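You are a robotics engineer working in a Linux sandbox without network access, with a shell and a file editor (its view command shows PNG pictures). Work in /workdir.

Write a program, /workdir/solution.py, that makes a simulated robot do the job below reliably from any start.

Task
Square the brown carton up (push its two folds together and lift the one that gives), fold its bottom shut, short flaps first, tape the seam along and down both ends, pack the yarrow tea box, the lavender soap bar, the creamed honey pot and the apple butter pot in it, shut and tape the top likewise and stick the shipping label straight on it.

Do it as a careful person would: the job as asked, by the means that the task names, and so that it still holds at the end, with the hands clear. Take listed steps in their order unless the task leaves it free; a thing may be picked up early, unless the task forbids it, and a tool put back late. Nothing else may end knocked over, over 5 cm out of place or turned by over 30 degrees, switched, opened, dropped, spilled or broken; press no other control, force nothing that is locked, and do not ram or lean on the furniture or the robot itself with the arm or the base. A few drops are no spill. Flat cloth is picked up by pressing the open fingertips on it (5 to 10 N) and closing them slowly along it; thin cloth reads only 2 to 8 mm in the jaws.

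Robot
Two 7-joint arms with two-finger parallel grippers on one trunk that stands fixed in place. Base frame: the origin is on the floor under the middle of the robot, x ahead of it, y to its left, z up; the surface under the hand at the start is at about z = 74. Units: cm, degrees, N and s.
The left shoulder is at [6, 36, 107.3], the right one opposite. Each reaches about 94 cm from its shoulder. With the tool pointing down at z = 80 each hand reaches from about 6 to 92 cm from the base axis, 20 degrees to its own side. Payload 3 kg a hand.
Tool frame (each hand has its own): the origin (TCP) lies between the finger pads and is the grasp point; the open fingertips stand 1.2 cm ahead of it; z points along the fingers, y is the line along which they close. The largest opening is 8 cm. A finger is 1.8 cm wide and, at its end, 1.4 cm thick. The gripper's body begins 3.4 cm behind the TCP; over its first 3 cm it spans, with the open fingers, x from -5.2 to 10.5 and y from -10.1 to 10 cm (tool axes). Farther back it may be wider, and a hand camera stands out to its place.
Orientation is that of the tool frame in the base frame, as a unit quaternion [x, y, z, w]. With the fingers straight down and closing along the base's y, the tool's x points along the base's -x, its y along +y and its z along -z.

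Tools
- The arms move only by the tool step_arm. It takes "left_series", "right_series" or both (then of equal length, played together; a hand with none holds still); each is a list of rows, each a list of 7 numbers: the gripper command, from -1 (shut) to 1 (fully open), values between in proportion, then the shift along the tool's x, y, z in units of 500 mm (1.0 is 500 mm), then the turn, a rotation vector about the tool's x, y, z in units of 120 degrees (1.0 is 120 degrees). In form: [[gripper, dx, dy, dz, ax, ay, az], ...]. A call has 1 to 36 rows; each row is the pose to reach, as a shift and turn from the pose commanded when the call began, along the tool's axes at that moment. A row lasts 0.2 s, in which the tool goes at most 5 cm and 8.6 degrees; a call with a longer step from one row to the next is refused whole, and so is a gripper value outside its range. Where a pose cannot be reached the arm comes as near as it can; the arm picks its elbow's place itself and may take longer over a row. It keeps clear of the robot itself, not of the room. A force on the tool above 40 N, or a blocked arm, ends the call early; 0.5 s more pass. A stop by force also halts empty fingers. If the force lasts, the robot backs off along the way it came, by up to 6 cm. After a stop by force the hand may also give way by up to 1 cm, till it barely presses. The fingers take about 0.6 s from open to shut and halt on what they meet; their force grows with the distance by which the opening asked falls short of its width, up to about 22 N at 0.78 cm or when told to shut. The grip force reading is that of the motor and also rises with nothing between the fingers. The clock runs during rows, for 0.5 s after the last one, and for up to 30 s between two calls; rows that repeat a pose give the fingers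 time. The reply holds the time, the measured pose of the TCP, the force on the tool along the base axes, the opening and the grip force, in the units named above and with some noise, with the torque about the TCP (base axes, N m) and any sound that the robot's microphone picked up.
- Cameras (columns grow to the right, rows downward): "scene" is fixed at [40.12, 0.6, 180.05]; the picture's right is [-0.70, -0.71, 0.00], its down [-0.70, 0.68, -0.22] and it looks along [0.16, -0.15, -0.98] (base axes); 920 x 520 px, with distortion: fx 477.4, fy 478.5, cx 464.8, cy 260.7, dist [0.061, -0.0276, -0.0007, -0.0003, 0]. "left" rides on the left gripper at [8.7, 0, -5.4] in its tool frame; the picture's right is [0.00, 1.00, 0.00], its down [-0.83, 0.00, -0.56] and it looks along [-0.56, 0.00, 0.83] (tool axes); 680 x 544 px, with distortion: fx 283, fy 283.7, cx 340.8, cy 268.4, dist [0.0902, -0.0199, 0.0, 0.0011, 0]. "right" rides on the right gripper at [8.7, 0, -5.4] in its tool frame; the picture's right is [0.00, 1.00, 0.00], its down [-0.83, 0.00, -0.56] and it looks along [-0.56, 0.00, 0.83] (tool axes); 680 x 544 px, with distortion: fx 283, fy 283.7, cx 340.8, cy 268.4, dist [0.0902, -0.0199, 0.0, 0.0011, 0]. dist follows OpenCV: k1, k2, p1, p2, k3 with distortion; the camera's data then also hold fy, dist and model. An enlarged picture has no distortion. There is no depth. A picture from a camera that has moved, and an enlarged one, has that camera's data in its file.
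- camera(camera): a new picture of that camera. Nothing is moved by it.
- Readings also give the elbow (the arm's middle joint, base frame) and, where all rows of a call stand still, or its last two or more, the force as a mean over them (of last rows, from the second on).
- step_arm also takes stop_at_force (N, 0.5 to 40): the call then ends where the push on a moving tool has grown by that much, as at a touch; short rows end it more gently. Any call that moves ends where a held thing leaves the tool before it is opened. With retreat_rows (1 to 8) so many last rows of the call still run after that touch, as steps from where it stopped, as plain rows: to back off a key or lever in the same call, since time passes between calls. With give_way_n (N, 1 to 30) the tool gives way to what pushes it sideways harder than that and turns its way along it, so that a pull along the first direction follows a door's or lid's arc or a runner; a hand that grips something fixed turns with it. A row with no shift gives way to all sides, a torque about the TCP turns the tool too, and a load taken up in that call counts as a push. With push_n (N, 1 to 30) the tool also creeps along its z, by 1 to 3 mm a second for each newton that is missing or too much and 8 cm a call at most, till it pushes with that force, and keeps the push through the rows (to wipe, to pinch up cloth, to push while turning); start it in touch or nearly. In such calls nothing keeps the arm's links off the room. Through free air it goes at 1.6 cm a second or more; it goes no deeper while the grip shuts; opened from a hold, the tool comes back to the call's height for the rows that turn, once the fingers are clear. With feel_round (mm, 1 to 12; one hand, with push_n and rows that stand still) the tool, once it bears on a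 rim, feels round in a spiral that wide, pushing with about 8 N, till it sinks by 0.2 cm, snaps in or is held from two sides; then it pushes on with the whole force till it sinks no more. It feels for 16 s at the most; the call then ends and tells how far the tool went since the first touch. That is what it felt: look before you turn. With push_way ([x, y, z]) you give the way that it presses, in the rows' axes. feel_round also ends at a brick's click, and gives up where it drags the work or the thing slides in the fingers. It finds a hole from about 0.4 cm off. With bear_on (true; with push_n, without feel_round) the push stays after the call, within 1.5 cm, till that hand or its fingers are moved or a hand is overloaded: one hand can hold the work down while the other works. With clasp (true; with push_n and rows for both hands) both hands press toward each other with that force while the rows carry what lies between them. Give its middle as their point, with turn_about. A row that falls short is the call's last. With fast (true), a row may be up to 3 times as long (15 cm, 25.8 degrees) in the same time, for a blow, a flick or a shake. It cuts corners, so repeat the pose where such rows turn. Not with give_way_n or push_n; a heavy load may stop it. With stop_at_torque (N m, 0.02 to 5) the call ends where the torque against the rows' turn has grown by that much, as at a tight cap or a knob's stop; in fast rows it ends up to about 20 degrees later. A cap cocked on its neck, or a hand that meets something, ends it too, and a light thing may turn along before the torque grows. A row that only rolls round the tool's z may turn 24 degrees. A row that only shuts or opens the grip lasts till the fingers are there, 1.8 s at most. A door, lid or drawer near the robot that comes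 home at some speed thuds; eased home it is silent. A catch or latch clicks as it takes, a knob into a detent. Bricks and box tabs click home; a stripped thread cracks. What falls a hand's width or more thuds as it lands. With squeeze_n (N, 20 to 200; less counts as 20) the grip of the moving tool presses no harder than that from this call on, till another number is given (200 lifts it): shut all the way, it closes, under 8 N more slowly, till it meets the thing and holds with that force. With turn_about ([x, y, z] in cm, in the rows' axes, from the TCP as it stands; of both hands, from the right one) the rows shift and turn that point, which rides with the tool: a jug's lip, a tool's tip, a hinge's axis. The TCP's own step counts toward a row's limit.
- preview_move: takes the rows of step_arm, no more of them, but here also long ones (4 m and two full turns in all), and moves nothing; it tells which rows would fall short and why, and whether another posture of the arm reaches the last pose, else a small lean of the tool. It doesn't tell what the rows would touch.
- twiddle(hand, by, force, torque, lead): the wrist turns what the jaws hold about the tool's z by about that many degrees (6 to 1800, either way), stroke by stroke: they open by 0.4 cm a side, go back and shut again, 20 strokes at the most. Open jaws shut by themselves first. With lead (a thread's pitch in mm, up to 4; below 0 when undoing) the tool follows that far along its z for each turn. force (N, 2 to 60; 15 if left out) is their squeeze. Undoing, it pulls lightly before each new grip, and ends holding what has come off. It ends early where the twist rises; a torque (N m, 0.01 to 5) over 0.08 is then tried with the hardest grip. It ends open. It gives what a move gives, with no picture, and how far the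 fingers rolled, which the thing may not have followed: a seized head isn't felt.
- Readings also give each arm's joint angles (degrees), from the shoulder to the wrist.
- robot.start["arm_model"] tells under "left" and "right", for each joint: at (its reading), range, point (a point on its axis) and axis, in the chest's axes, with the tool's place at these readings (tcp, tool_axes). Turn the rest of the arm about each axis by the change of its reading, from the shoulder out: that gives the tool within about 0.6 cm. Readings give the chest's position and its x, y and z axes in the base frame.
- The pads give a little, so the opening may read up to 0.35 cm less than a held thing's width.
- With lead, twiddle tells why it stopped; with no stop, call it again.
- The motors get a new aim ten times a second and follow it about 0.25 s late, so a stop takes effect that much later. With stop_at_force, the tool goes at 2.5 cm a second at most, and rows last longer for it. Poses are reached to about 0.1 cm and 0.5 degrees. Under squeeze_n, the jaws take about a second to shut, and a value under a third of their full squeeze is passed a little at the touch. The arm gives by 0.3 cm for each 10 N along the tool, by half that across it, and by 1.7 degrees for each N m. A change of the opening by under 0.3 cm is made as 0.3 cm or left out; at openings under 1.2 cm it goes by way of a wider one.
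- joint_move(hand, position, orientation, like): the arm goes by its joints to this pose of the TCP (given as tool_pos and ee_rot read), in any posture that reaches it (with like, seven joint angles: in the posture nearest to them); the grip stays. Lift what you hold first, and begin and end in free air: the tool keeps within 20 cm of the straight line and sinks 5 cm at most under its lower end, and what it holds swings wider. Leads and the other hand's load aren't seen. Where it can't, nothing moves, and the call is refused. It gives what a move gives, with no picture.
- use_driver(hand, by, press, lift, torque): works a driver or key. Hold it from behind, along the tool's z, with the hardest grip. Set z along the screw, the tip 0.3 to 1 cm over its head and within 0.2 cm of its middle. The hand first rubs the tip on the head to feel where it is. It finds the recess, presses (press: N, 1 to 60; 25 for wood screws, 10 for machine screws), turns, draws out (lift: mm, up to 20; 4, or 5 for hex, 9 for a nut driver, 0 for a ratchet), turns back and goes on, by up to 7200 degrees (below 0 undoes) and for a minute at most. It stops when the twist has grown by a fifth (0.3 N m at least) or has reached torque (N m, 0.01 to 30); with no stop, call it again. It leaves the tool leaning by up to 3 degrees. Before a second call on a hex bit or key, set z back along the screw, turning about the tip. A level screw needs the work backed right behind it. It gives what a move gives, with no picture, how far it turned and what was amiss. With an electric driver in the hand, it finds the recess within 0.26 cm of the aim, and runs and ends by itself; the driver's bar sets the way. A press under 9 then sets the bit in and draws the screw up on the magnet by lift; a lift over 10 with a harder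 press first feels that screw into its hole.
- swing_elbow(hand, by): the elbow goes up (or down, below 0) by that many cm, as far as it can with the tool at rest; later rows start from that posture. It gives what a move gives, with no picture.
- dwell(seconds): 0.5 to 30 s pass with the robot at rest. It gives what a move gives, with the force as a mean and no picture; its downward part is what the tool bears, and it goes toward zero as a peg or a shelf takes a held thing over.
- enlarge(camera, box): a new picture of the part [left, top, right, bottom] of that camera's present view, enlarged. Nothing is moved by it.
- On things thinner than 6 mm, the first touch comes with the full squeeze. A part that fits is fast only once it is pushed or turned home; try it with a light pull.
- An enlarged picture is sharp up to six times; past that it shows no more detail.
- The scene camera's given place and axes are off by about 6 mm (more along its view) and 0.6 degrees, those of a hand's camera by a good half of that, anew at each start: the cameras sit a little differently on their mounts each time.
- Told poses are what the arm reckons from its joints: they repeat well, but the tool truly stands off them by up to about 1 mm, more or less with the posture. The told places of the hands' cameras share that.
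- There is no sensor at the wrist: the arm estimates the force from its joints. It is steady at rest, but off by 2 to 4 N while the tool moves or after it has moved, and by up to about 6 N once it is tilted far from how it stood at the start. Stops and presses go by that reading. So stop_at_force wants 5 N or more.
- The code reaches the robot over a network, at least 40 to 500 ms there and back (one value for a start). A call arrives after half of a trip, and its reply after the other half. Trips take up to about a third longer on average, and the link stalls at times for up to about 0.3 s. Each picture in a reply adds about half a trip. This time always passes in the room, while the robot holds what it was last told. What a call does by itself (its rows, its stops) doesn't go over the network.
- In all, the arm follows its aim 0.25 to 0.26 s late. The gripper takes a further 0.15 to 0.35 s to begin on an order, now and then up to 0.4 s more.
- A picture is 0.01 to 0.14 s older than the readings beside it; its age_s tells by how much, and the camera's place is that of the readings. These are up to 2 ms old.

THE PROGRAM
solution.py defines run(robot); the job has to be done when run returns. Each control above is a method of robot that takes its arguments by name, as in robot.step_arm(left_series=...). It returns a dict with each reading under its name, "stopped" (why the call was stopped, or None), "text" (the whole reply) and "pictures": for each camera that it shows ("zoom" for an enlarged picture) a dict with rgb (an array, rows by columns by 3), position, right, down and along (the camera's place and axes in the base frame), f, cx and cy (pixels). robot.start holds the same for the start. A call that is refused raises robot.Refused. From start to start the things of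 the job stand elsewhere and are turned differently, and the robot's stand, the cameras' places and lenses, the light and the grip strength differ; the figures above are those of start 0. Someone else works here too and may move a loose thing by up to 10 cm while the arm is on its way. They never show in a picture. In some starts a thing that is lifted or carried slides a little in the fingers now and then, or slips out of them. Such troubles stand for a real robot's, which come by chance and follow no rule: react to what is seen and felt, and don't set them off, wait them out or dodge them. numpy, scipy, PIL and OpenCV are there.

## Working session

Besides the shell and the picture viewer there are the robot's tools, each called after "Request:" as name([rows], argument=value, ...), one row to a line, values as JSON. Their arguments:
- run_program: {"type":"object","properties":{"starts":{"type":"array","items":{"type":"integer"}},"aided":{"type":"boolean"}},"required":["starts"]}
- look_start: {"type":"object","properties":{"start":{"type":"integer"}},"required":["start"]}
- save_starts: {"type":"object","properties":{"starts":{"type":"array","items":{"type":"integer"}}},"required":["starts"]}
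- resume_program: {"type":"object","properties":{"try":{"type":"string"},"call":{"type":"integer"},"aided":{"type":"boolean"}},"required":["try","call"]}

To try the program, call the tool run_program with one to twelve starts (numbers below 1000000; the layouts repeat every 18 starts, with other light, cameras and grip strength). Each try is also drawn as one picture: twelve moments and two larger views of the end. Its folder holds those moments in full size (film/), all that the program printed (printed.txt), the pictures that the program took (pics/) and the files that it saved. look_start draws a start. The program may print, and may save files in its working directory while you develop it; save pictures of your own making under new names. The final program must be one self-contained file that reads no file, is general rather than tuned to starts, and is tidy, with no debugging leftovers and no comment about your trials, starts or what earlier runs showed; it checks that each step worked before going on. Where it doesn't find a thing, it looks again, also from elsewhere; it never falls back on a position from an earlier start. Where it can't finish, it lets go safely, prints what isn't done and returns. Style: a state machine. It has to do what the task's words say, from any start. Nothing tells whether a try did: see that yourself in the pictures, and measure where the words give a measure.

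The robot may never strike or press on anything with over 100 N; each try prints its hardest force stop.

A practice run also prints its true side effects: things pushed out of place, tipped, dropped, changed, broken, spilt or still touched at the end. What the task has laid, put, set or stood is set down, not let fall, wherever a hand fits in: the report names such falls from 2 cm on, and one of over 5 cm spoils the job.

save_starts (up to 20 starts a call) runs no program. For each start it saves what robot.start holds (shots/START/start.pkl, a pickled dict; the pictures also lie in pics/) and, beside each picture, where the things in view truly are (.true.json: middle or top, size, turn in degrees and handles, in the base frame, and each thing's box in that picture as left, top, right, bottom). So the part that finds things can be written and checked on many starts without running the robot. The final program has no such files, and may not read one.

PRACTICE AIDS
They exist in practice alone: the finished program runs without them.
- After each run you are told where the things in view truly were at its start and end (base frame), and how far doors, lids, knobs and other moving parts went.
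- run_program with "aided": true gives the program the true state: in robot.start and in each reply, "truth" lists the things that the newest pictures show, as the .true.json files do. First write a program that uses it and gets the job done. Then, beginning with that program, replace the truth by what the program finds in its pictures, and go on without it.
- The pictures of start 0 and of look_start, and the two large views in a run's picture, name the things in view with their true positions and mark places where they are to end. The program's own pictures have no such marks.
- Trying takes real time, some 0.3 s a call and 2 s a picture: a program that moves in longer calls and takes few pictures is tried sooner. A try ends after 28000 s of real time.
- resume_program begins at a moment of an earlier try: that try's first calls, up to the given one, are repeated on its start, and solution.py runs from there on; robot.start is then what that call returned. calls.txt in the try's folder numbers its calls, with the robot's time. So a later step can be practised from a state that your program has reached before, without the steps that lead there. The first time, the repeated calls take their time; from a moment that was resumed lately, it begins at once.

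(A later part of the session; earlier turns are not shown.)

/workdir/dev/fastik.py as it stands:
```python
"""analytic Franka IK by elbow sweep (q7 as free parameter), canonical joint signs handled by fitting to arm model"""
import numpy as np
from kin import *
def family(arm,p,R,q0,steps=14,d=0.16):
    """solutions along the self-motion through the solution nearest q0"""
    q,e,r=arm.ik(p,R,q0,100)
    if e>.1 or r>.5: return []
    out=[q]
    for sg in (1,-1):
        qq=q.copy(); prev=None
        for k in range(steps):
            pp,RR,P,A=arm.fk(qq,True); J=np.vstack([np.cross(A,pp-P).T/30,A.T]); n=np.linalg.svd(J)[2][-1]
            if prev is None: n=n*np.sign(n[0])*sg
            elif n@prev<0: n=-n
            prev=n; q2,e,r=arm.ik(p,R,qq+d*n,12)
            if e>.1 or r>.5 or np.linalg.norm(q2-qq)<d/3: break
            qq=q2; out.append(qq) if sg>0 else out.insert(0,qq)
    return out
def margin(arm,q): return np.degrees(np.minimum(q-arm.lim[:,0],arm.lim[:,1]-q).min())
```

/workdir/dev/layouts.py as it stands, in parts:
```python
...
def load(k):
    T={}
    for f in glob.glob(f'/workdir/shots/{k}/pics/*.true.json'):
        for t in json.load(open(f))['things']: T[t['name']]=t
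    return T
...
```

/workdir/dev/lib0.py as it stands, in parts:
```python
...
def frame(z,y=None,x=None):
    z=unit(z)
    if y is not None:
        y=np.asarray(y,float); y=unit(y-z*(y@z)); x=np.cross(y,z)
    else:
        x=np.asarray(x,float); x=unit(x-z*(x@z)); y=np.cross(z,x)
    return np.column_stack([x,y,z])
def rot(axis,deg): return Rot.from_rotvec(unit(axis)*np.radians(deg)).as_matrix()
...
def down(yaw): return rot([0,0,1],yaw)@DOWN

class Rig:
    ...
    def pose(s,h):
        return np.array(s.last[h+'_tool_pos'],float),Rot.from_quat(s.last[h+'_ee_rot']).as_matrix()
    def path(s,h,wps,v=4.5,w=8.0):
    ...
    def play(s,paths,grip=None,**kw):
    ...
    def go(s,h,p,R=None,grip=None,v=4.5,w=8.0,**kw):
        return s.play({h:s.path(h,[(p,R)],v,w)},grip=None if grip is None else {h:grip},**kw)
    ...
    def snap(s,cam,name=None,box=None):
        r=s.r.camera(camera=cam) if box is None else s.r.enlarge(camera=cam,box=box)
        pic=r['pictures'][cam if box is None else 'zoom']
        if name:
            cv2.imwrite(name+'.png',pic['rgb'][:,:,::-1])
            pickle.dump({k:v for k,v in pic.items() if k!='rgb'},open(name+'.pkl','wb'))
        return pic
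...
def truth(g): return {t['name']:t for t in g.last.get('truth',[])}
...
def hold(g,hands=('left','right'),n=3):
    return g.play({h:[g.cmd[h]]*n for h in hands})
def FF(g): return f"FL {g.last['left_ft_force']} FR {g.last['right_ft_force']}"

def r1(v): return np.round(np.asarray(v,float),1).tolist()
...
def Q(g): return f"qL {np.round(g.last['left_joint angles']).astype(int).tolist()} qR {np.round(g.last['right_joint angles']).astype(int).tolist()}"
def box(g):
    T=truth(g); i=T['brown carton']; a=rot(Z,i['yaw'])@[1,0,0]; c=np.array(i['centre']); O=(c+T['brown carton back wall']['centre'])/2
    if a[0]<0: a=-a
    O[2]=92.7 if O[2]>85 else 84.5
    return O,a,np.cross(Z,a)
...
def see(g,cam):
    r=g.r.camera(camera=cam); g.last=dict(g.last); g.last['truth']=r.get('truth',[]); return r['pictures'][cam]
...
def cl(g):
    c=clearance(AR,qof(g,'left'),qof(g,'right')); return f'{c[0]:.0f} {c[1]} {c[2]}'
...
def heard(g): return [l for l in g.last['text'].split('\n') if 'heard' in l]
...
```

```bash
cd /workdir; ls; ls runs | tail -5; tail -5 runs/040_start11/calls.txt
```

```text
dev
pics
runs
shots
solution.py
start0
036_start11
037_start11
038_start11
039_start11
040_start11
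198 421.8 s step_arm
199 426.5 s dwell
200 428.6 s step_arm
201 430.1 s step_arm
202 430.3 s camera
```

```bash
cd /workdir; cat dev/lib0.py; cat solution.py
```

```text
import numpy as np, cv2, json, pickle
from scipy.spatial.transform import Rotation as Rot, Slerp

def unit(v):
    v=np.asarray(v,float); return v/np.linalg.norm(v)
def frame(z,y=None,x=None):
    z=unit(z)
    if y is not None:
        y=np.asarray(y,float); y=unit(y-z*(y@z)); x=np.cross(y,z)
    else:
        x=np.asarray(x,float); x=unit(x-z*(x@z)); y=np.cross(z,x)
    return np.column_stack([x,y,z])
def rot(axis,deg): return Rot.from_rotvec(unit(axis)*np.radians(deg)).as_matrix()
DOWN=frame([0,0,-1],y=[0,1,0])
def down(yaw): return rot([0,0,1],yaw)@DOWN

class Rig:
    def __init__(s,robot):
        s.r=robot; s.last=robot.start
        s.cmd={h:s.pose(h) for h in('left','right')}
        s.grip={h:(1.0 if s.last[h+'_width']>7.9 else s.last[h+'_width']/4-1) for h in('left','right')}
    def pose(s,h):
        return np.array(s.last[h+'_tool_pos'],float),Rot.from_quat(s.last[h+'_ee_rot']).as_matrix()
    def path(s,h,wps,v=4.5,w=8.0):
        p0,R0=s.cmd[h]; out=[]
        for p,R in wps:
            p=np.asarray(p,float); R=R0 if R is None else R
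            rv=Rot.from_matrix(R0.T@R).as_rotvec()
            n=max(1,int(np.ceil(max(np.linalg.norm(p-p0)/v,np.degrees(np.linalg.norm(rv))/w))))
            for k in range(1,n+1):
                out.append((p0+(p-p0)*k/n,R0@Rot.from_rotvec(rv*k/n).as_matrix()))
            p0,R0=p,R
        return out
    def play(s,paths,grip=None,**kw):
        n=max(len(v) for v in paths.values())
        for h in paths:
            paths[h]=paths[h]+[paths[h][-1]]*(n-len(paths[h]))
            if grip and h in grip: s.grip[h]=grip[h]
        for i in range(0,n,36):
            a={}
            for h,pp in paths.items():
                p0,R0=s.cmd[h]
                a[h+'_series']=[[float(s.grip[h])]+list(map(float,R0.T@(p-p0)/50))+list(map(float,np.degrees(Rot.from_matrix(R0.T@R).as_rotvec())/120)) for p,R in pp[i:i+36]]
            s.last=s.r.step_arm(**a,**kw)
            for h,pp in paths.items():
                s.cmd[h]=pp[i:i+36][-1] if not (s.last['stopped'] or 'out of reach' in s.last['text']) else s.pose(h)
            if s.last['stopped']:
                print('STOPPED',s.last['stopped']); break
            if 'out of reach' in s.last['text']:
                print('REACH',[l for l in s.last['text'].split(chr(10)) if 'reach' in l]); break
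        return s.last
    def go(s,h,p,R=None,grip=None,v=4.5,w=8.0,**kw):
        return s.play({h:s.path(h,[(p,R)],v,w)},grip=None if grip is None else {h:grip},**kw)
    def jm(s,h,p,R,**kw):
        s.last=s.r.joint_move(hand=h,position=list(map(float,p)),orientation=list(map(float,Rot.from_matrix(R).as_quat())),**kw)
        s.cmd[h]=s.pose(h)
    def show(s,tag=''):
        L=s.last
        print(tag,'t',L['t'],*[f"\n   {h}: p={L[h+'_tool_pos']} cmd={np.round(s.cmd[h][0],2).tolist()} F={L[h+'_ft_force']} M={L[h+'_moment']} w={L[h+'_width']} gf={L[h+'_finger_force']} q={L[h+'_joint angles']}" for h in('left','right')])
    def snap(s,cam,name=None,box=None):
        r=s.r.camera(camera=cam) if box is None else s.r.enlarge(camera=cam,box=box)
        pic=r['pictures'][cam if box is None else 'zoom']
        if name:
            cv2.imwrite(name+'.png',pic['rgb'][:,:,::-1])
            pickle.dump({k:v for k,v in pic.items() if k!='rgb'},open(name+'.pkl','wb'))
        return pic
def campose(eye,target,up=(0,0,1)):
    """tool pose so that the hand camera stands at eye and looks at target; picture-down is 'up' in the world"""
    al=unit(np.array(target,float)-eye); u=np.array(up,float); dn=unit(u-al*(u@al)); rt=np.cross(dn,al)
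    Cw=np.column_stack([rt,dn,al])
    Ct=np.column_stack([[0,1,0],unit([-0.8277,0,-0.5612]),unit([-0.5612,0,0.8277])])
    R=Cw@Ct.T
    return np.array(eye,float)-R@np.array([8.7,0,-5.4]),R
def proj(pic,P):
    d=np.asarray(P,float)-pic['position']; return np.array([pic['cx']+pic['f']*(d@pic['right'])/(d@pic['along']),pic['cy']+pic['f']*(d@pic['down'])/(d@pic['along'])])
def zoomat(g,h,P,half,name):
    pic=g.snap(h,name); u,v=proj(pic,P); H,W=pic['rgb'].shape[:2]
    u=np.clip(u,half,W-half); v=np.clip(v,half*.8,H-half*.8)
    g.snap(h,name+'_z',box=[int(u-half),int(v-half*.8),int(u+half),int(v+half*.8)])
def truth(g): return {t['name']:t for t in g.last.get('truth',[])}
def angles(g):
    return ' '.join(f"{n.replace('brown carton ','').replace(' flap','').replace('bottom','B').replace('top','T').replace(' ','')}={t['now']:.0f}" for n,t in sorted(truth(g).items()) if 'now' in t)
Z=np.array([0,0,1.])
def carton(g):
    T=truth(g); c=np.array(T['brown carton']['centre']); yaw=T['brown carton']['yaw']
    e=rot(Z,yaw)@[1,0,0]; return c,e,np.cross(Z,e)
def hold(g,hands=('left','right'),n=3):
    return g.play({h:[g.cmd[h]]*n for h in hands})
def FF(g): return f"FL {g.last['left_ft_force']} FR {g.last['right_ft_force']}"

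def r1(v): return np.round(np.asarray(v,float),1).tolist()
def both(g,L,R,grip=None,v=4.5,w=8.0,**kw):
    a=g.path('left',L,v,w); b=g.path('right',R,v,w)
    return g.play({'left':a,'right':b},grip=grip,**kw)
def Q(g): return f"qL {np.round(g.last['left_joint angles']).astype(int).tolist()} qR {np.round(g.last['right_joint angles']).astype(int).tolist()}"
def box(g):
    T=truth(g); i=T['brown carton']; a=rot(Z,i['yaw'])@[1,0,0]; c=np.array(i['centre']); O=(c+T['brown carton back wall']['centre'])/2
    if a[0]<0: a=-a
    O[2]=92.7 if O[2]>85 else 84.5
    return O,a,np.cross(Z,a)
def flap_pose(hinge,out,phi,r,tau,side=1,gap=0,xout=True):
    """fingertips on a flap; side +1 outer face, -1 inner face"""
    p,t=np.radians(phi),np.radians(tau)
    d=-np.sin(p)*out+np.cos(p)*Z; m=np.cos(p)*out+np.sin(p)*Z
    R=frame(-np.sin(t)*out-np.cos(t)*Z,x=out if xout else -out)
    tip=hinge+r*d+side*m*(0.18+gap+0.9*abs(np.cos(p+t)))
    return tip-1.2*R[:,2],R
def fold_pose(hinge,out,phi,r,tau,gap=0):
    """finger side lifts the edge of a spread flap, then the tip presses on its face"""
    if phi>-tau: return flap_pose(hinge,out,phi,r,tau,1,gap)
    p,t=np.radians(phi),np.radians(tau)
    d=-np.sin(p)*out+np.cos(p)*Z
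    R=frame(-np.sin(t)*out-np.cos(t)*Z,x=out)
    tip=hinge+8.6*d+(8.6-r)*R[:,2]+(1.08+gap)*R[:,0]
    return tip-1.2*R[:,2],R

UG=-3.7
ROLLER=np.array([-(14.1-UG),-3.05,0])
def gun_pose(P,a,lean):
    """TCP pose that puts the roller's middle at P; travel is toward -a"""
    b=np.cross(Z,a); R=rot(-b,lean)@frame(b,x=Z)
    return np.asarray(P,float)-R@ROLLER,R
def see(g,cam):
    r=g.r.camera(camera=cam); g.last=dict(g.last); g.last['truth']=r.get('truth',[]); return r['pictures'][cam]
def rep(g,tag):
    T=truth(g); t=T.get('brown carton inside',{}); G=T.get('red tape gun',{})
    print(tag,FF(g),' '.join(w for w in angles(g).split() if 'B=' in w or 'leftw' in w),t.get('top'),t.get('yaw'),G.get('centre'),G.get('yaw'),G.get('tilt'),[n for n in T if 'tape' in n and 'gun' not in n] or '')
from kin import *
from fastik import family, margin
AR=arms()
def qof(g,h): return np.radians(g.last[h+'_joint angles'])
def cl(g):
    c=clearance(AR,qof(g,'left'),qof(g,'right')); return f'{c[0]:.0f} {c[1]} {c[2]}'
def jpath(g,h,p,R,like):
    arm=AR[h]; q1,e,r=arm.ik(np.asarray(p,float),R,np.radians(like),100); assert e<.2,(e,r); q0=qof(g,h)
    def ok(a,b):
        P=np.array([arm.fk(a+(b-a)*t)[0] for t in np.linspace(0,1,11)]); d=unit(P[-1]-P[0]+1e-9)
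        return np.linalg.norm(np.cross(P-P[0],d),axis=1).max()<14 and P[:,2].min()>min(P[0,2],P[-1,2])-3
    n=1
    while not all(ok(q0+(q1-q0)*i/n,q0+(q1-q0)*(i+1)/n) for i in range(n)): n+=1
    for i in range(1,n+1):
        q=q0+(q1-q0)*i/n; g.jm(h,*(arm.fk(q) if i<n else (p,R)),like=np.degrees(q).tolist())
    print('jpath',n,np.round(np.degrees(q1)).astype(int).tolist(),Q(g),cl(g))
def heard(g): return [l for l in g.last['text'].split('\n') if 'heard' in l]
def gunerr(g):
    """turn of the gun in the jaws about the tool's z, from the truth"""
    G=truth(g).get('red tape gun')
    if not G: return None
    p,R=g.pose('right'); d=R.T@(np.array(G['centre'])-p); return round(float(np.degrees(np.arctan2(d[1],-d[0])-np.arctan2(1.7,-UG))),1)
def clasp_pose(P,U,n,pitch):
    c,s=np.cos(np.radians(pitch)),np.sin(np.radians(pitch))
    R=frame(n*c-U*s,x=-U*c-n*s); k=1 if pitch>0 else -1
    return P+0.9*k*U-R@[-0.9*k,0,1.2],R
import sys; sys.path.insert(0,'/workdir/dev')
from lib0 import *
def run(robot):
    g=Rig(robot); see(g,'scene'); O,a,b=box(g)
    def poses(C,psi,pitch,gap):
        U=rot(b,psi)@Z if psi else Z
        return clasp_pose(C+(8.875+gap)*b,U,-b,pitch),clasp_pose(C-(8.875+gap)*b,U,b,pitch)
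    def seq(items,**kw):
        P=[poses(*i) for i in items]; return both(g,[p[0] for p in P],[p[1] for p in P],**kw)
    def tell(tag): print(tag,FF(g),truth(g)['brown carton'],heard(g))
    C=np.array([*O[:2],85.3]); seq([(C,0,13,1.5)],v=2); seq([(C,0,13,-.7)],v=.5)
    C1=np.array([55,-21,93.5]); seq([(C1,0,13,-.7)],v=1); tell('up')
    seq([(C1,p,np.interp(p,[0,180],[13,-13]),-.7) for p in range(4,181,4)]); tell('flipped'); print(Q(g),cl(g))
    C2=np.array([55,-21,81.8]); seq([(C2+1.5*Z,180,-13,-.7)],v=1.5); seq([(C2,180,-13,-.7)],v=.4); tell('set')
    seq([(C2,180,-13,2)],v=1); seq([(C2+14*Z,180,-13,5)]); see(g,'scene'); print(angles(g),Q(g))
    O,a,b=box(g); O[2]=84.45; print(O,a,truth(g).get('brown carton inside'))
    def pair(fl,fr,ph,v=1.6):
        return g.play({'left':g.path('left',[fl(p) for p in ph],v),'right':g.path('right',[fr(p) for p in ph],v)})
    up=lambda P,d:(P[0]+d*Z,P[1])
    fl=lambda p,gap=0:flap_pose(O+8.7*b,b,p,6.5,15,-1,gap); fr=lambda p,gap=0:flap_pose(O-8.7*b,-b,p,6.5,15,-1,gap)
    seq([(C2+22*Z,180,-13,5)])
    jpath(g,'left',*up(fl(0,1.5),10),[30,20,10,110,10,50,-60]); jpath(g,'right',*up(fr(0,1.5),10),[0,10,0,120,10,60,-110])
    both(g,[fl(0,1.5)],[fr(0,1.5)],v=2); pair(fl,fr,np.arange(0,-41,-10)); print(angles(g),FF(g))
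    L=[];R=[]; b0=b
    for y in np.linspace(0,-60,13):
        b=rot(Z,y)@b0; L.append(fl(-40)); R.append(fr(-40))
    both(g,L,R); rep(g,'turned'); print(Q(g),cl(g))
    pair(fl,fr,np.arange(-40,-108,-6)); print(angles(g),FF(g)); robot.dwell(seconds=4)
    pair(fl,fr,np.arange(-100,-39,10)); both(g,[up(fl(-40),14)],[up(fr(-40),14)]); print(angles(g)); rep(g,'splayed')
    g.snap('left','l1')
```

```bash
cd /workdir; ls runs/040_start11 runs/040_start11/film runs/040_start11/pics | head -60; cat runs/040_start11/printed.txt | cut -c1-400; cat dev/kin.py dev/fastik.py
```

```text
runs/040_start11:
calls.txt
film
film.png
l1.pkl
l1.png
pics
printed.txt
solution.py

runs/040_start11/film:
00_376s.png
01_376s.png
02_378s.png
03_378s.png
04_398s.png
05_398s.png
06_401s.png
07_401s.png
08_422s.png
09_422s.png
10_430s.png
11_430s.png

runs/040_start11/pics:
234_scene.json
234_scene.png
245_scene.json
245_scene.png
258_left.json
258_left.png
up FL [-9.4, 13.1, 0.7] FR [5.4, -12.4, -3.3] {'name': 'brown carton', 'centre': [51.7, -13.1, 95.6], 'size': [24.0, 10.1, 0.4], 'yaw': -155.0, 'tilt': 89, 'foot_top_z': [90.6, 100.7]} []
flipped FL [-6.5, 12.5, 0.8] FR [5.7, -12.7, -1.3] {'name': 'brown carton', 'centre': [51.0, -13.4, 91.0], 'size': [24.0, 10.1, 0.4], 'yaw': 25.0, 'tilt': 89, 'foot_top_z': [85.9, 96.0]} []
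qL [-17, 45, 62, 120, 152, 28, -20] qR [-12, 37, -2, 99, 53, 105, 34] 19 fingers fingers
set FL [-7.5, 12.2, 4.0] FR [6.8, -11.7, -0.9] {'name': 'brown carton', 'centre': [51.1, -13.4, 79.3], 'size': [24.0, 10.1, 0.4], 'yaw': 25.0, 'tilt': 89, 'foot_top_z': [74.2, 84.3]} []
backB=90 backT=1 backwall=92 frontB=90 frontT=0 leftB=96 leftT=-0 leftwall=88 rightB=93 rightT=-0 rightwall=88 qL [-30, 38, 71, 130, 150, 30, -16] qR [-14, 40, -3, 90, 52, 112, 36]
[ 55.   -21.    84.45] [0.90630779 0.42261826 0.        ] None
jpath 2 [42, 20, 6, 103, 4, 43, -20] qL [42, 20, 6, 103, 4, 43, -20] qR [-15, 33, -3, 90, 53, 116, 42] 19 fingers fingers
jpath 1 [2, 2, 4, 123, 16, 61, -118] qL [42, 20, 6, 103, 4, 42, -20] qR [-4, 2, 10, 123, 16, 61, -118] 4 flange wrist
backB=90 backT=-38 backwall=92 frontB=90 frontT=-37 leftB=96 leftT=-0 leftwall=88 rightB=93 rightT=-0 rightwall=88 FL [2.4, -3.4, 5.2] FR [-1.9, 3.8, 1.9]
turned FL [-4.6, 1.6, 7.4] FR [2.8, 1.2, 4.4] backB=90 frontB=90 leftB=96 leftwall=88 rightB=93 None None [65.4, -54.5, 76.9] 10.0 0 
qL [21, 44, 21, 80, 1, 57, -89] qR [2, -7, 5, 157, 30, 23, -76] 15 wrist wrist
backB=90 backT=-104 backwall=92 frontB=90 frontT=-104 leftB=95 leftT=-0 leftwall=88 rightB=93 rightT=-0 rightwall=88 FL [-3.2, 1.4, 7.4] FR [0.4, 2.3, 6.2]
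backB=90 backT=-60 backwall=92 frontB=90 frontT=-60 leftB=95 leftT=-0 leftwall=88 rightB=93 rightT=-0 rightwall=88
splayed FL [-0.4, -0.2, 1.0] FR [0.1, 1.6, 0.2] backB=90 frontB=90 leftB=95 leftwall=88 rightB=93 None None [65.4, -54.5, 76.9] 10.0 0 
import numpy as np, pickle
from scipy.spatial.transform import Rotation as Rot
def axrot(a,t):
    K=np.array([[0,-a[2],a[1]],[a[2],0,-a[0]],[-a[1],a[0],0]])
    return np.eye(3)+np.sin(t)*K+(1-np.cos(t))*K@K
class Arm:
    def __init__(s,m,chest=(0,0,107.3)):
        s.q0=np.radians(m['at']); s.lim=np.radians(m['range']); s.P=np.array(m['point'])+chest; s.A=np.array(m['axis']); s.A/=np.linalg.norm(s.A,axis=1)[:,None]
        s.tcp=np.array(m['tcp'])+chest; s.R0=np.array(m['tool_axes']).T
    def fk(s,q,full=False):
        R=np.eye(3); t=np.zeros(3); P=[];A=[]
        for i in range(7):
            P.append(R@s.P[i]+t); A.append(R@s.A[i])
            Ri=axrot(s.A[i],q[i]-s.q0[i]); t=t+R@(s.P[i]-Ri@s.P[i]); R=R@Ri
        p=R@s.tcp+t; Rt=R@s.R0
        return (p,Rt,np.array(P),np.array(A)) if full else (p,Rt)
    def ik(s,p,R,q,iters=60,qn=None,margin=3):
        q=np.array(q,float); lo=s.lim[:,0]+np.radians(margin); hi=s.lim[:,1]-np.radians(margin)
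        for k in range(iters):
            pp,RR,P,A=s.fk(q,True)
            e=np.r_[(p-pp)/30,Rot.from_matrix(R@RR.T).as_rotvec()]
            if np.linalg.norm(e)<2e-4 and (qn is None or k>8): break
            J=np.vstack([np.cross(A,pp-P).T/30,A.T])
            w=np.ones(7)
            for _ in range(3):
                Jw=J*w; Ji=Jw.T@np.linalg.inv(Jw@Jw.T+1e-3*np.eye(6))
                dq=Ji@e
                if qn is not None and k<iters-10: dq+=(np.diag(w)-Ji@Jw)@(0.1*(qn-q))
                bad=((q+dq<lo)&(dq<0)|(q+dq>hi)&(dq>0))&(w>0)
                if not bad.any(): break
                w[bad]=0
            m=np.abs(dq).max()
            if m>0.3: dq*=0.3/m
            q=np.clip(q+dq,lo,hi)
        pp,RR=s.fk(q)
        return q,np.linalg.norm(p-pp),np.degrees(np.linalg.norm(Rot.from_matrix(R@RR.T).as_rotvec()))
def arms():
    s=pickle.load(open('/workdir/shots/0/start.pkl','rb'))
    return {h:Arm(s['arm_model'][h]) for h in('left','right')}
if __name__=='__main__':
    A=arms(); np.set_printoptions(precision=2,suppress=True)
    print(A['right'].fk(np.radians([4.4, 13.6, 8.7, 108.7, -10.3, 38.2, 19.3])))
    print(A['left'].fk(np.radians([21.3, -2.0, 7.4, 128.4, 0.3, 53.5, 28.5])))
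    for h in A: print(h,*A[h].fk(np.zeros(7),True),sep='\n')
def capsules(arm,q):
    p,R,P,A=arm.fk(q,True); S,U,E,W,F=P[0],P[2],P[3],P[5],P[6]
    fa=A[4]*np.sign(A[4]@(W-E)); K=W-28*fa; z=R[:,2]
    return [(S,U-6*(U-S)/31.6,6.5,'upper'),(E-4*A[3],E+4*A[3],6.5,'elbow'),(K,W-4*fa,7,'fore'),(W-5*A[5],W+5*A[5],6.5,'wrist'),(p-23*z,p-11*z,5.5,'flange'),
            (p-6.5*z-7.5*R[:,1],p-6.5*z+7.5*R[:,1],3.6,'hand'),(p+R@[9.4,0,-6.7],p+R@[3,0,-8],2.5,'cam'),(p-1.5*z-3.5*R[:,1],p-1.5*z+3.5*R[:,1],2.2,'fingers')]
def segdist(a,b,c,d):
    u,v,w=b-a,d-c,a-c; A,B,C,D,E=u@u,u@v,v@v,u@w,v@w; den=A*C-B*B
    s=np.clip((B*E-C*D)/den,0,1) if den>1e-9 else 0
    t=np.clip((B*s+E)/C,0,1); s=np.clip((B*t-D)/A,0,1)
    return np.linalg.norm(w+s*u-t*v)
def clearance(A,ql,qr):
    return min((segdist(a,b,c,d)-r-s,n,m) for a,b,r,n in capsules(A['left'],ql) for c,d,s,m in capsules(A['right'],qr))
"""analytic Franka IK by elbow sweep (q7 as free parameter), canonical joint signs handled by fitting to arm model"""
import numpy as np
from kin import *
def family(arm,p,R,q0,steps=14,d=0.16):
    """solutions along the self-motion through the solution nearest q0"""
    q,e,r=arm.ik(p,R,q0,100)
    if e>.1 or r>.5: return []
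    out=[q]
    for sg in (1,-1):
        qq=q.copy(); prev=None
        for k in range(steps):
            pp,RR,P,A=arm.fk(qq,True); J=np.vstack([np.cross(A,pp-P).T/30,A.T]); n=np.linalg.svd(J)[2][-1]
            if prev is None: n=n*np.sign(n[0])*sg
            elif n@prev<0: n=-n
            prev=n; q2,e,r=arm.ik(p,R,qq+d*n,12)
            if e>.1 or r>.5 or np.linalg.norm(q2-qq)<d/3: break
            qq=q2; out.append(qq) if sg>0 else out.insert(0,qq)
    return out
def margin(arm,q): return np.degrees(np.minimum(q-arm.lim[:,0],arm.lim[:,1]-q).min())
```

View /workdir/start0/pics/000_scene.png

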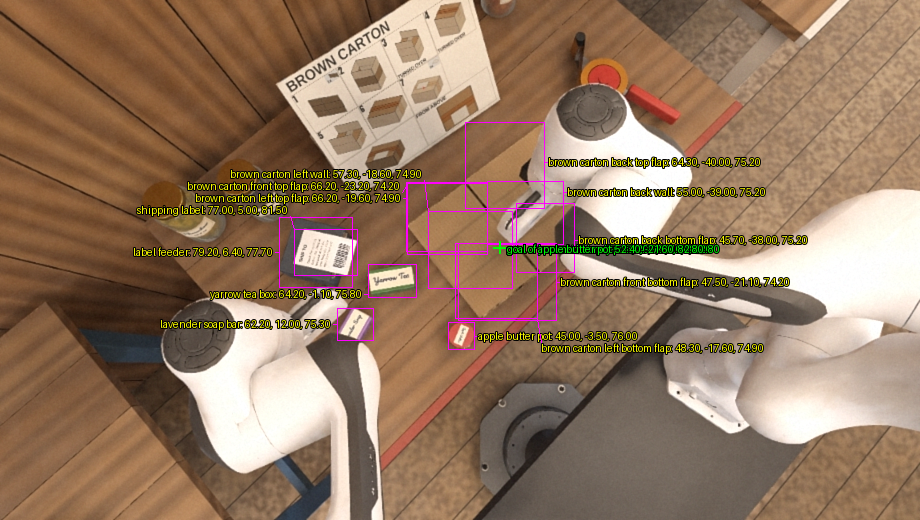

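View /workdir/runs/040_start11/film/11_430s.png

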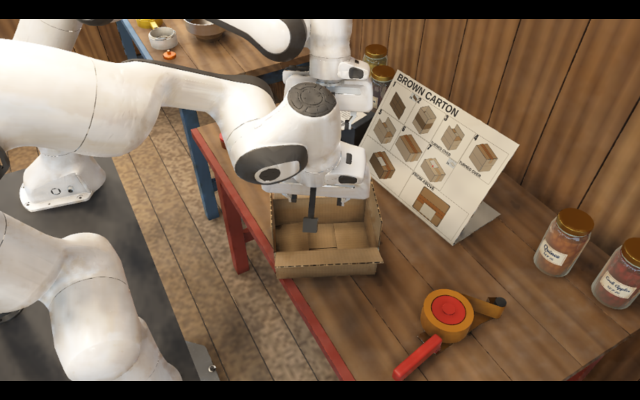

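```bash
cd /workdir; python3 - <<'E'
import json,glob
for f in sorted(glob.glob('shots/11/pics/*.true.json')):
    print(f)
    for t in json.load(open(f)) if isinstance(json.load(open(f)),list) else json.load(open(f)).get('things',[]):
        if 'carton' not in t['name']: print('  ',{k:v for k,v in t.items() if k!='box'})
E
```

```text
shots/11/pics/000_left.true.json
   {'name': 'yarrow tea box', 'centre': [61.8, 33.3, 75.8], 'size': [9.5, 5.2, 3.6], 'yaw': 178.0, 'tilt': 0, 'foot_top_z': [74.0, 77.6]}
   {'name': 'lavender soap bar', 'centre': [71.1, 12.4, 75.3], 'size': [8.0, 5.0, 2.6], 'yaw': 124.0, 'tilt': 0, 'foot_top_z': [74.0, 76.6]}
   {'name': 'creamed honey pot', 'centre': [52.0, 14.6, 76.0], 'size': [5.4, 5.4, 4.1], 'yaw': 72.0, 'tilt': 0, 'foot_top_z': [74.0, 78.1]}
   {'name': 'apple butter pot', 'centre': [50.4, 30.9, 76.0], 'size': [5.4, 5.4, 4.1], 'yaw': 98.0, 'tilt': 0, 'foot_top_z': [74.0, 78.1]}
   {'name': 'shipping label', 'centre': [85.3, 16.8, 81.5], 'size': [7.6, 11.4, 0.0], 'yaw': -74.0, 'tilt': 0, 'foot_top_z': [81.4, 81.6]}
shots/11/pics/000_right.true.json
   {'name': 'yarrow tea box', 'centre': [61.8, 33.3, 75.8], 'size': [9.5, 5.2, 3.6], 'yaw': 178.0, 'tilt': 0, 'foot_top_z': [74.0, 77.6]}
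   {'name': 'lavender soap bar', 'centre': [71.1, 12.4, 75.3], 'size': [8.0, 5.0, 2.6], 'yaw': 124.0, 'tilt': 0, 'foot_top_z': [74.0, 76.6]}
   {'name': 'creamed honey pot', 'centre': [52.0, 14.6, 76.0], 'size': [5.4, 5.4, 4.1], 'yaw': 72.0, 'tilt': 0, 'foot_top_z': [74.0, 78.1]}
   {'name': 'apple butter pot', 'centre': [50.4, 30.9, 76.0], 'size': [5.4, 5.4, 4.1], 'yaw': 98.0, 'tilt': 0, 'foot_top_z': [74.0, 78.1]}
   {'name': 'shipping label', 'centre': [85.3, 16.8, 81.5], 'size': [7.6, 11.4, 0.0], 'yaw': -74.0, 'tilt': 0, 'foot_top_z': [81.4, 81.6]}
shots/11/pics/000_scene.true.json
   {'name': 'yarrow tea box', 'centre': [61.8, 33.3, 75.8], 'size': [9.5, 5.2, 3.6], 'yaw': 178.0, 'tilt': 0, 'foot_top_z': [74.0, 77.6]}
   {'name': 'lavender soap bar', 'centre': [71.1, 12.4, 75.3], 'size': [8.0, 5.0, 2.6], 'yaw': 124.0, 'tilt': 0, 'foot_top_z': [74.0, 76.6]}
   {'name': 'creamed honey pot', 'centre': [52.0, 14.6, 76.0], 'size': [5.4, 5.4, 4.1], 'yaw': 72.0, 'tilt': 0, 'foot_top_z': [74.0, 78.1]}
   {'name': 'apple butter pot', 'centre': [50.4, 30.9, 76.0], 'size': [5.4, 5.4, 4.1], 'yaw': 98.0, 'tilt': 0, 'foot_top_z': [74.0, 78.1]}
   {'name': 'shipping label', 'centre': [85.3, 16.8, 81.5], 'size': [7.6, 11.4, 0.0], 'yaw': -74.0, 'tilt': 0, 'foot_top_z': [81.4, 81.6]}
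```

```bash
cd /workdir; cat > solution.py <<'E'
import sys; sys.path.insert(0,'/workdir/dev')
from lib0 import *
def pitched(c,p):
    p=np.radians(p); return frame(-Z*np.cos(p)+c*np.sin(p),x=c)
def hz(y): return rot(Z,y)@[1,0,0]
def run(robot):
    g=Rig(robot); see(g,'left'); O,a,b=box(g); print(O,a)
    g.go('right',[45,-52,112],down(30)); g.go('left',[58,18,108],down(0)@rot([0,1,0],20)); see(g,'left'); T=truth(g)
    sy=np.degrees(np.arctan2(a[1],a[0])); yaw=[0]
    def turn(p,y,pit):
        wps=[(g.cmd['left'][0]+(p-g.cmd['left'][0])*k/4,None) for k in range(1,5)]
        wps=[(w[0],pitched(-hz(yaw[0]+(y-yaw[0])*(k+1)/4),pit)) for k,w in enumerate(wps)]; yaw[0]=y
        g.play({'left':g.path('left',wps)})
    for name,h,dep,pit,lat,base in(('yarrow tea box',3.6,.8,28,3.2,0),('lavender soap bar',2.6,.7,20,3.8,3.6),('creamed honey pot',4.1,.3,20,-5.0,0),('apple butter pot',4.1,.8,20,-5.0,4.1)):
        t=T[name]; P=np.array([*t['centre'][:2],74+h-dep]); yp=sy-90*np.sign(lat)
        y=0 if 'pot' in name else (t['yaw']+170)%180-170
        turn(np.array([*P[:2],98]),y,pit); g.go('left',P+3*Z,grip=1); g.go('left',P,v=1.5); g.play({'left':[g.cmd['left']]},grip={'left':-1},squeeze_n=20); hold(g,('left',),4)
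        print(name,'w',g.last['left_width'],g.last['left_finger_force'],FF(g))
        g.go('left',np.array([*P[:2],100])); D=np.array([*(O+lat*b)[:2],74.4+base+h-dep]); turn(np.array([*D[:2],100]),yp,pit)
        see(g,'left'); g.go('left',D+3*Z); f0=g.last['left_ft_force']; g.go('left',D,v=.7); print(' placed',f0,FF(g),Q(g),cl(g),r1(g.pose('left')[0]-D))
        g.play({'left':[g.cmd['left']]*4},grip={'left':1}); g.go('left',np.array([*D[:2],100])); g.snap('left','p_'+name[:4]); see(g,'left'); print(' ',truth(g).get(name),box(g)[0],heard(g))
E
```

```text
(no output)
```

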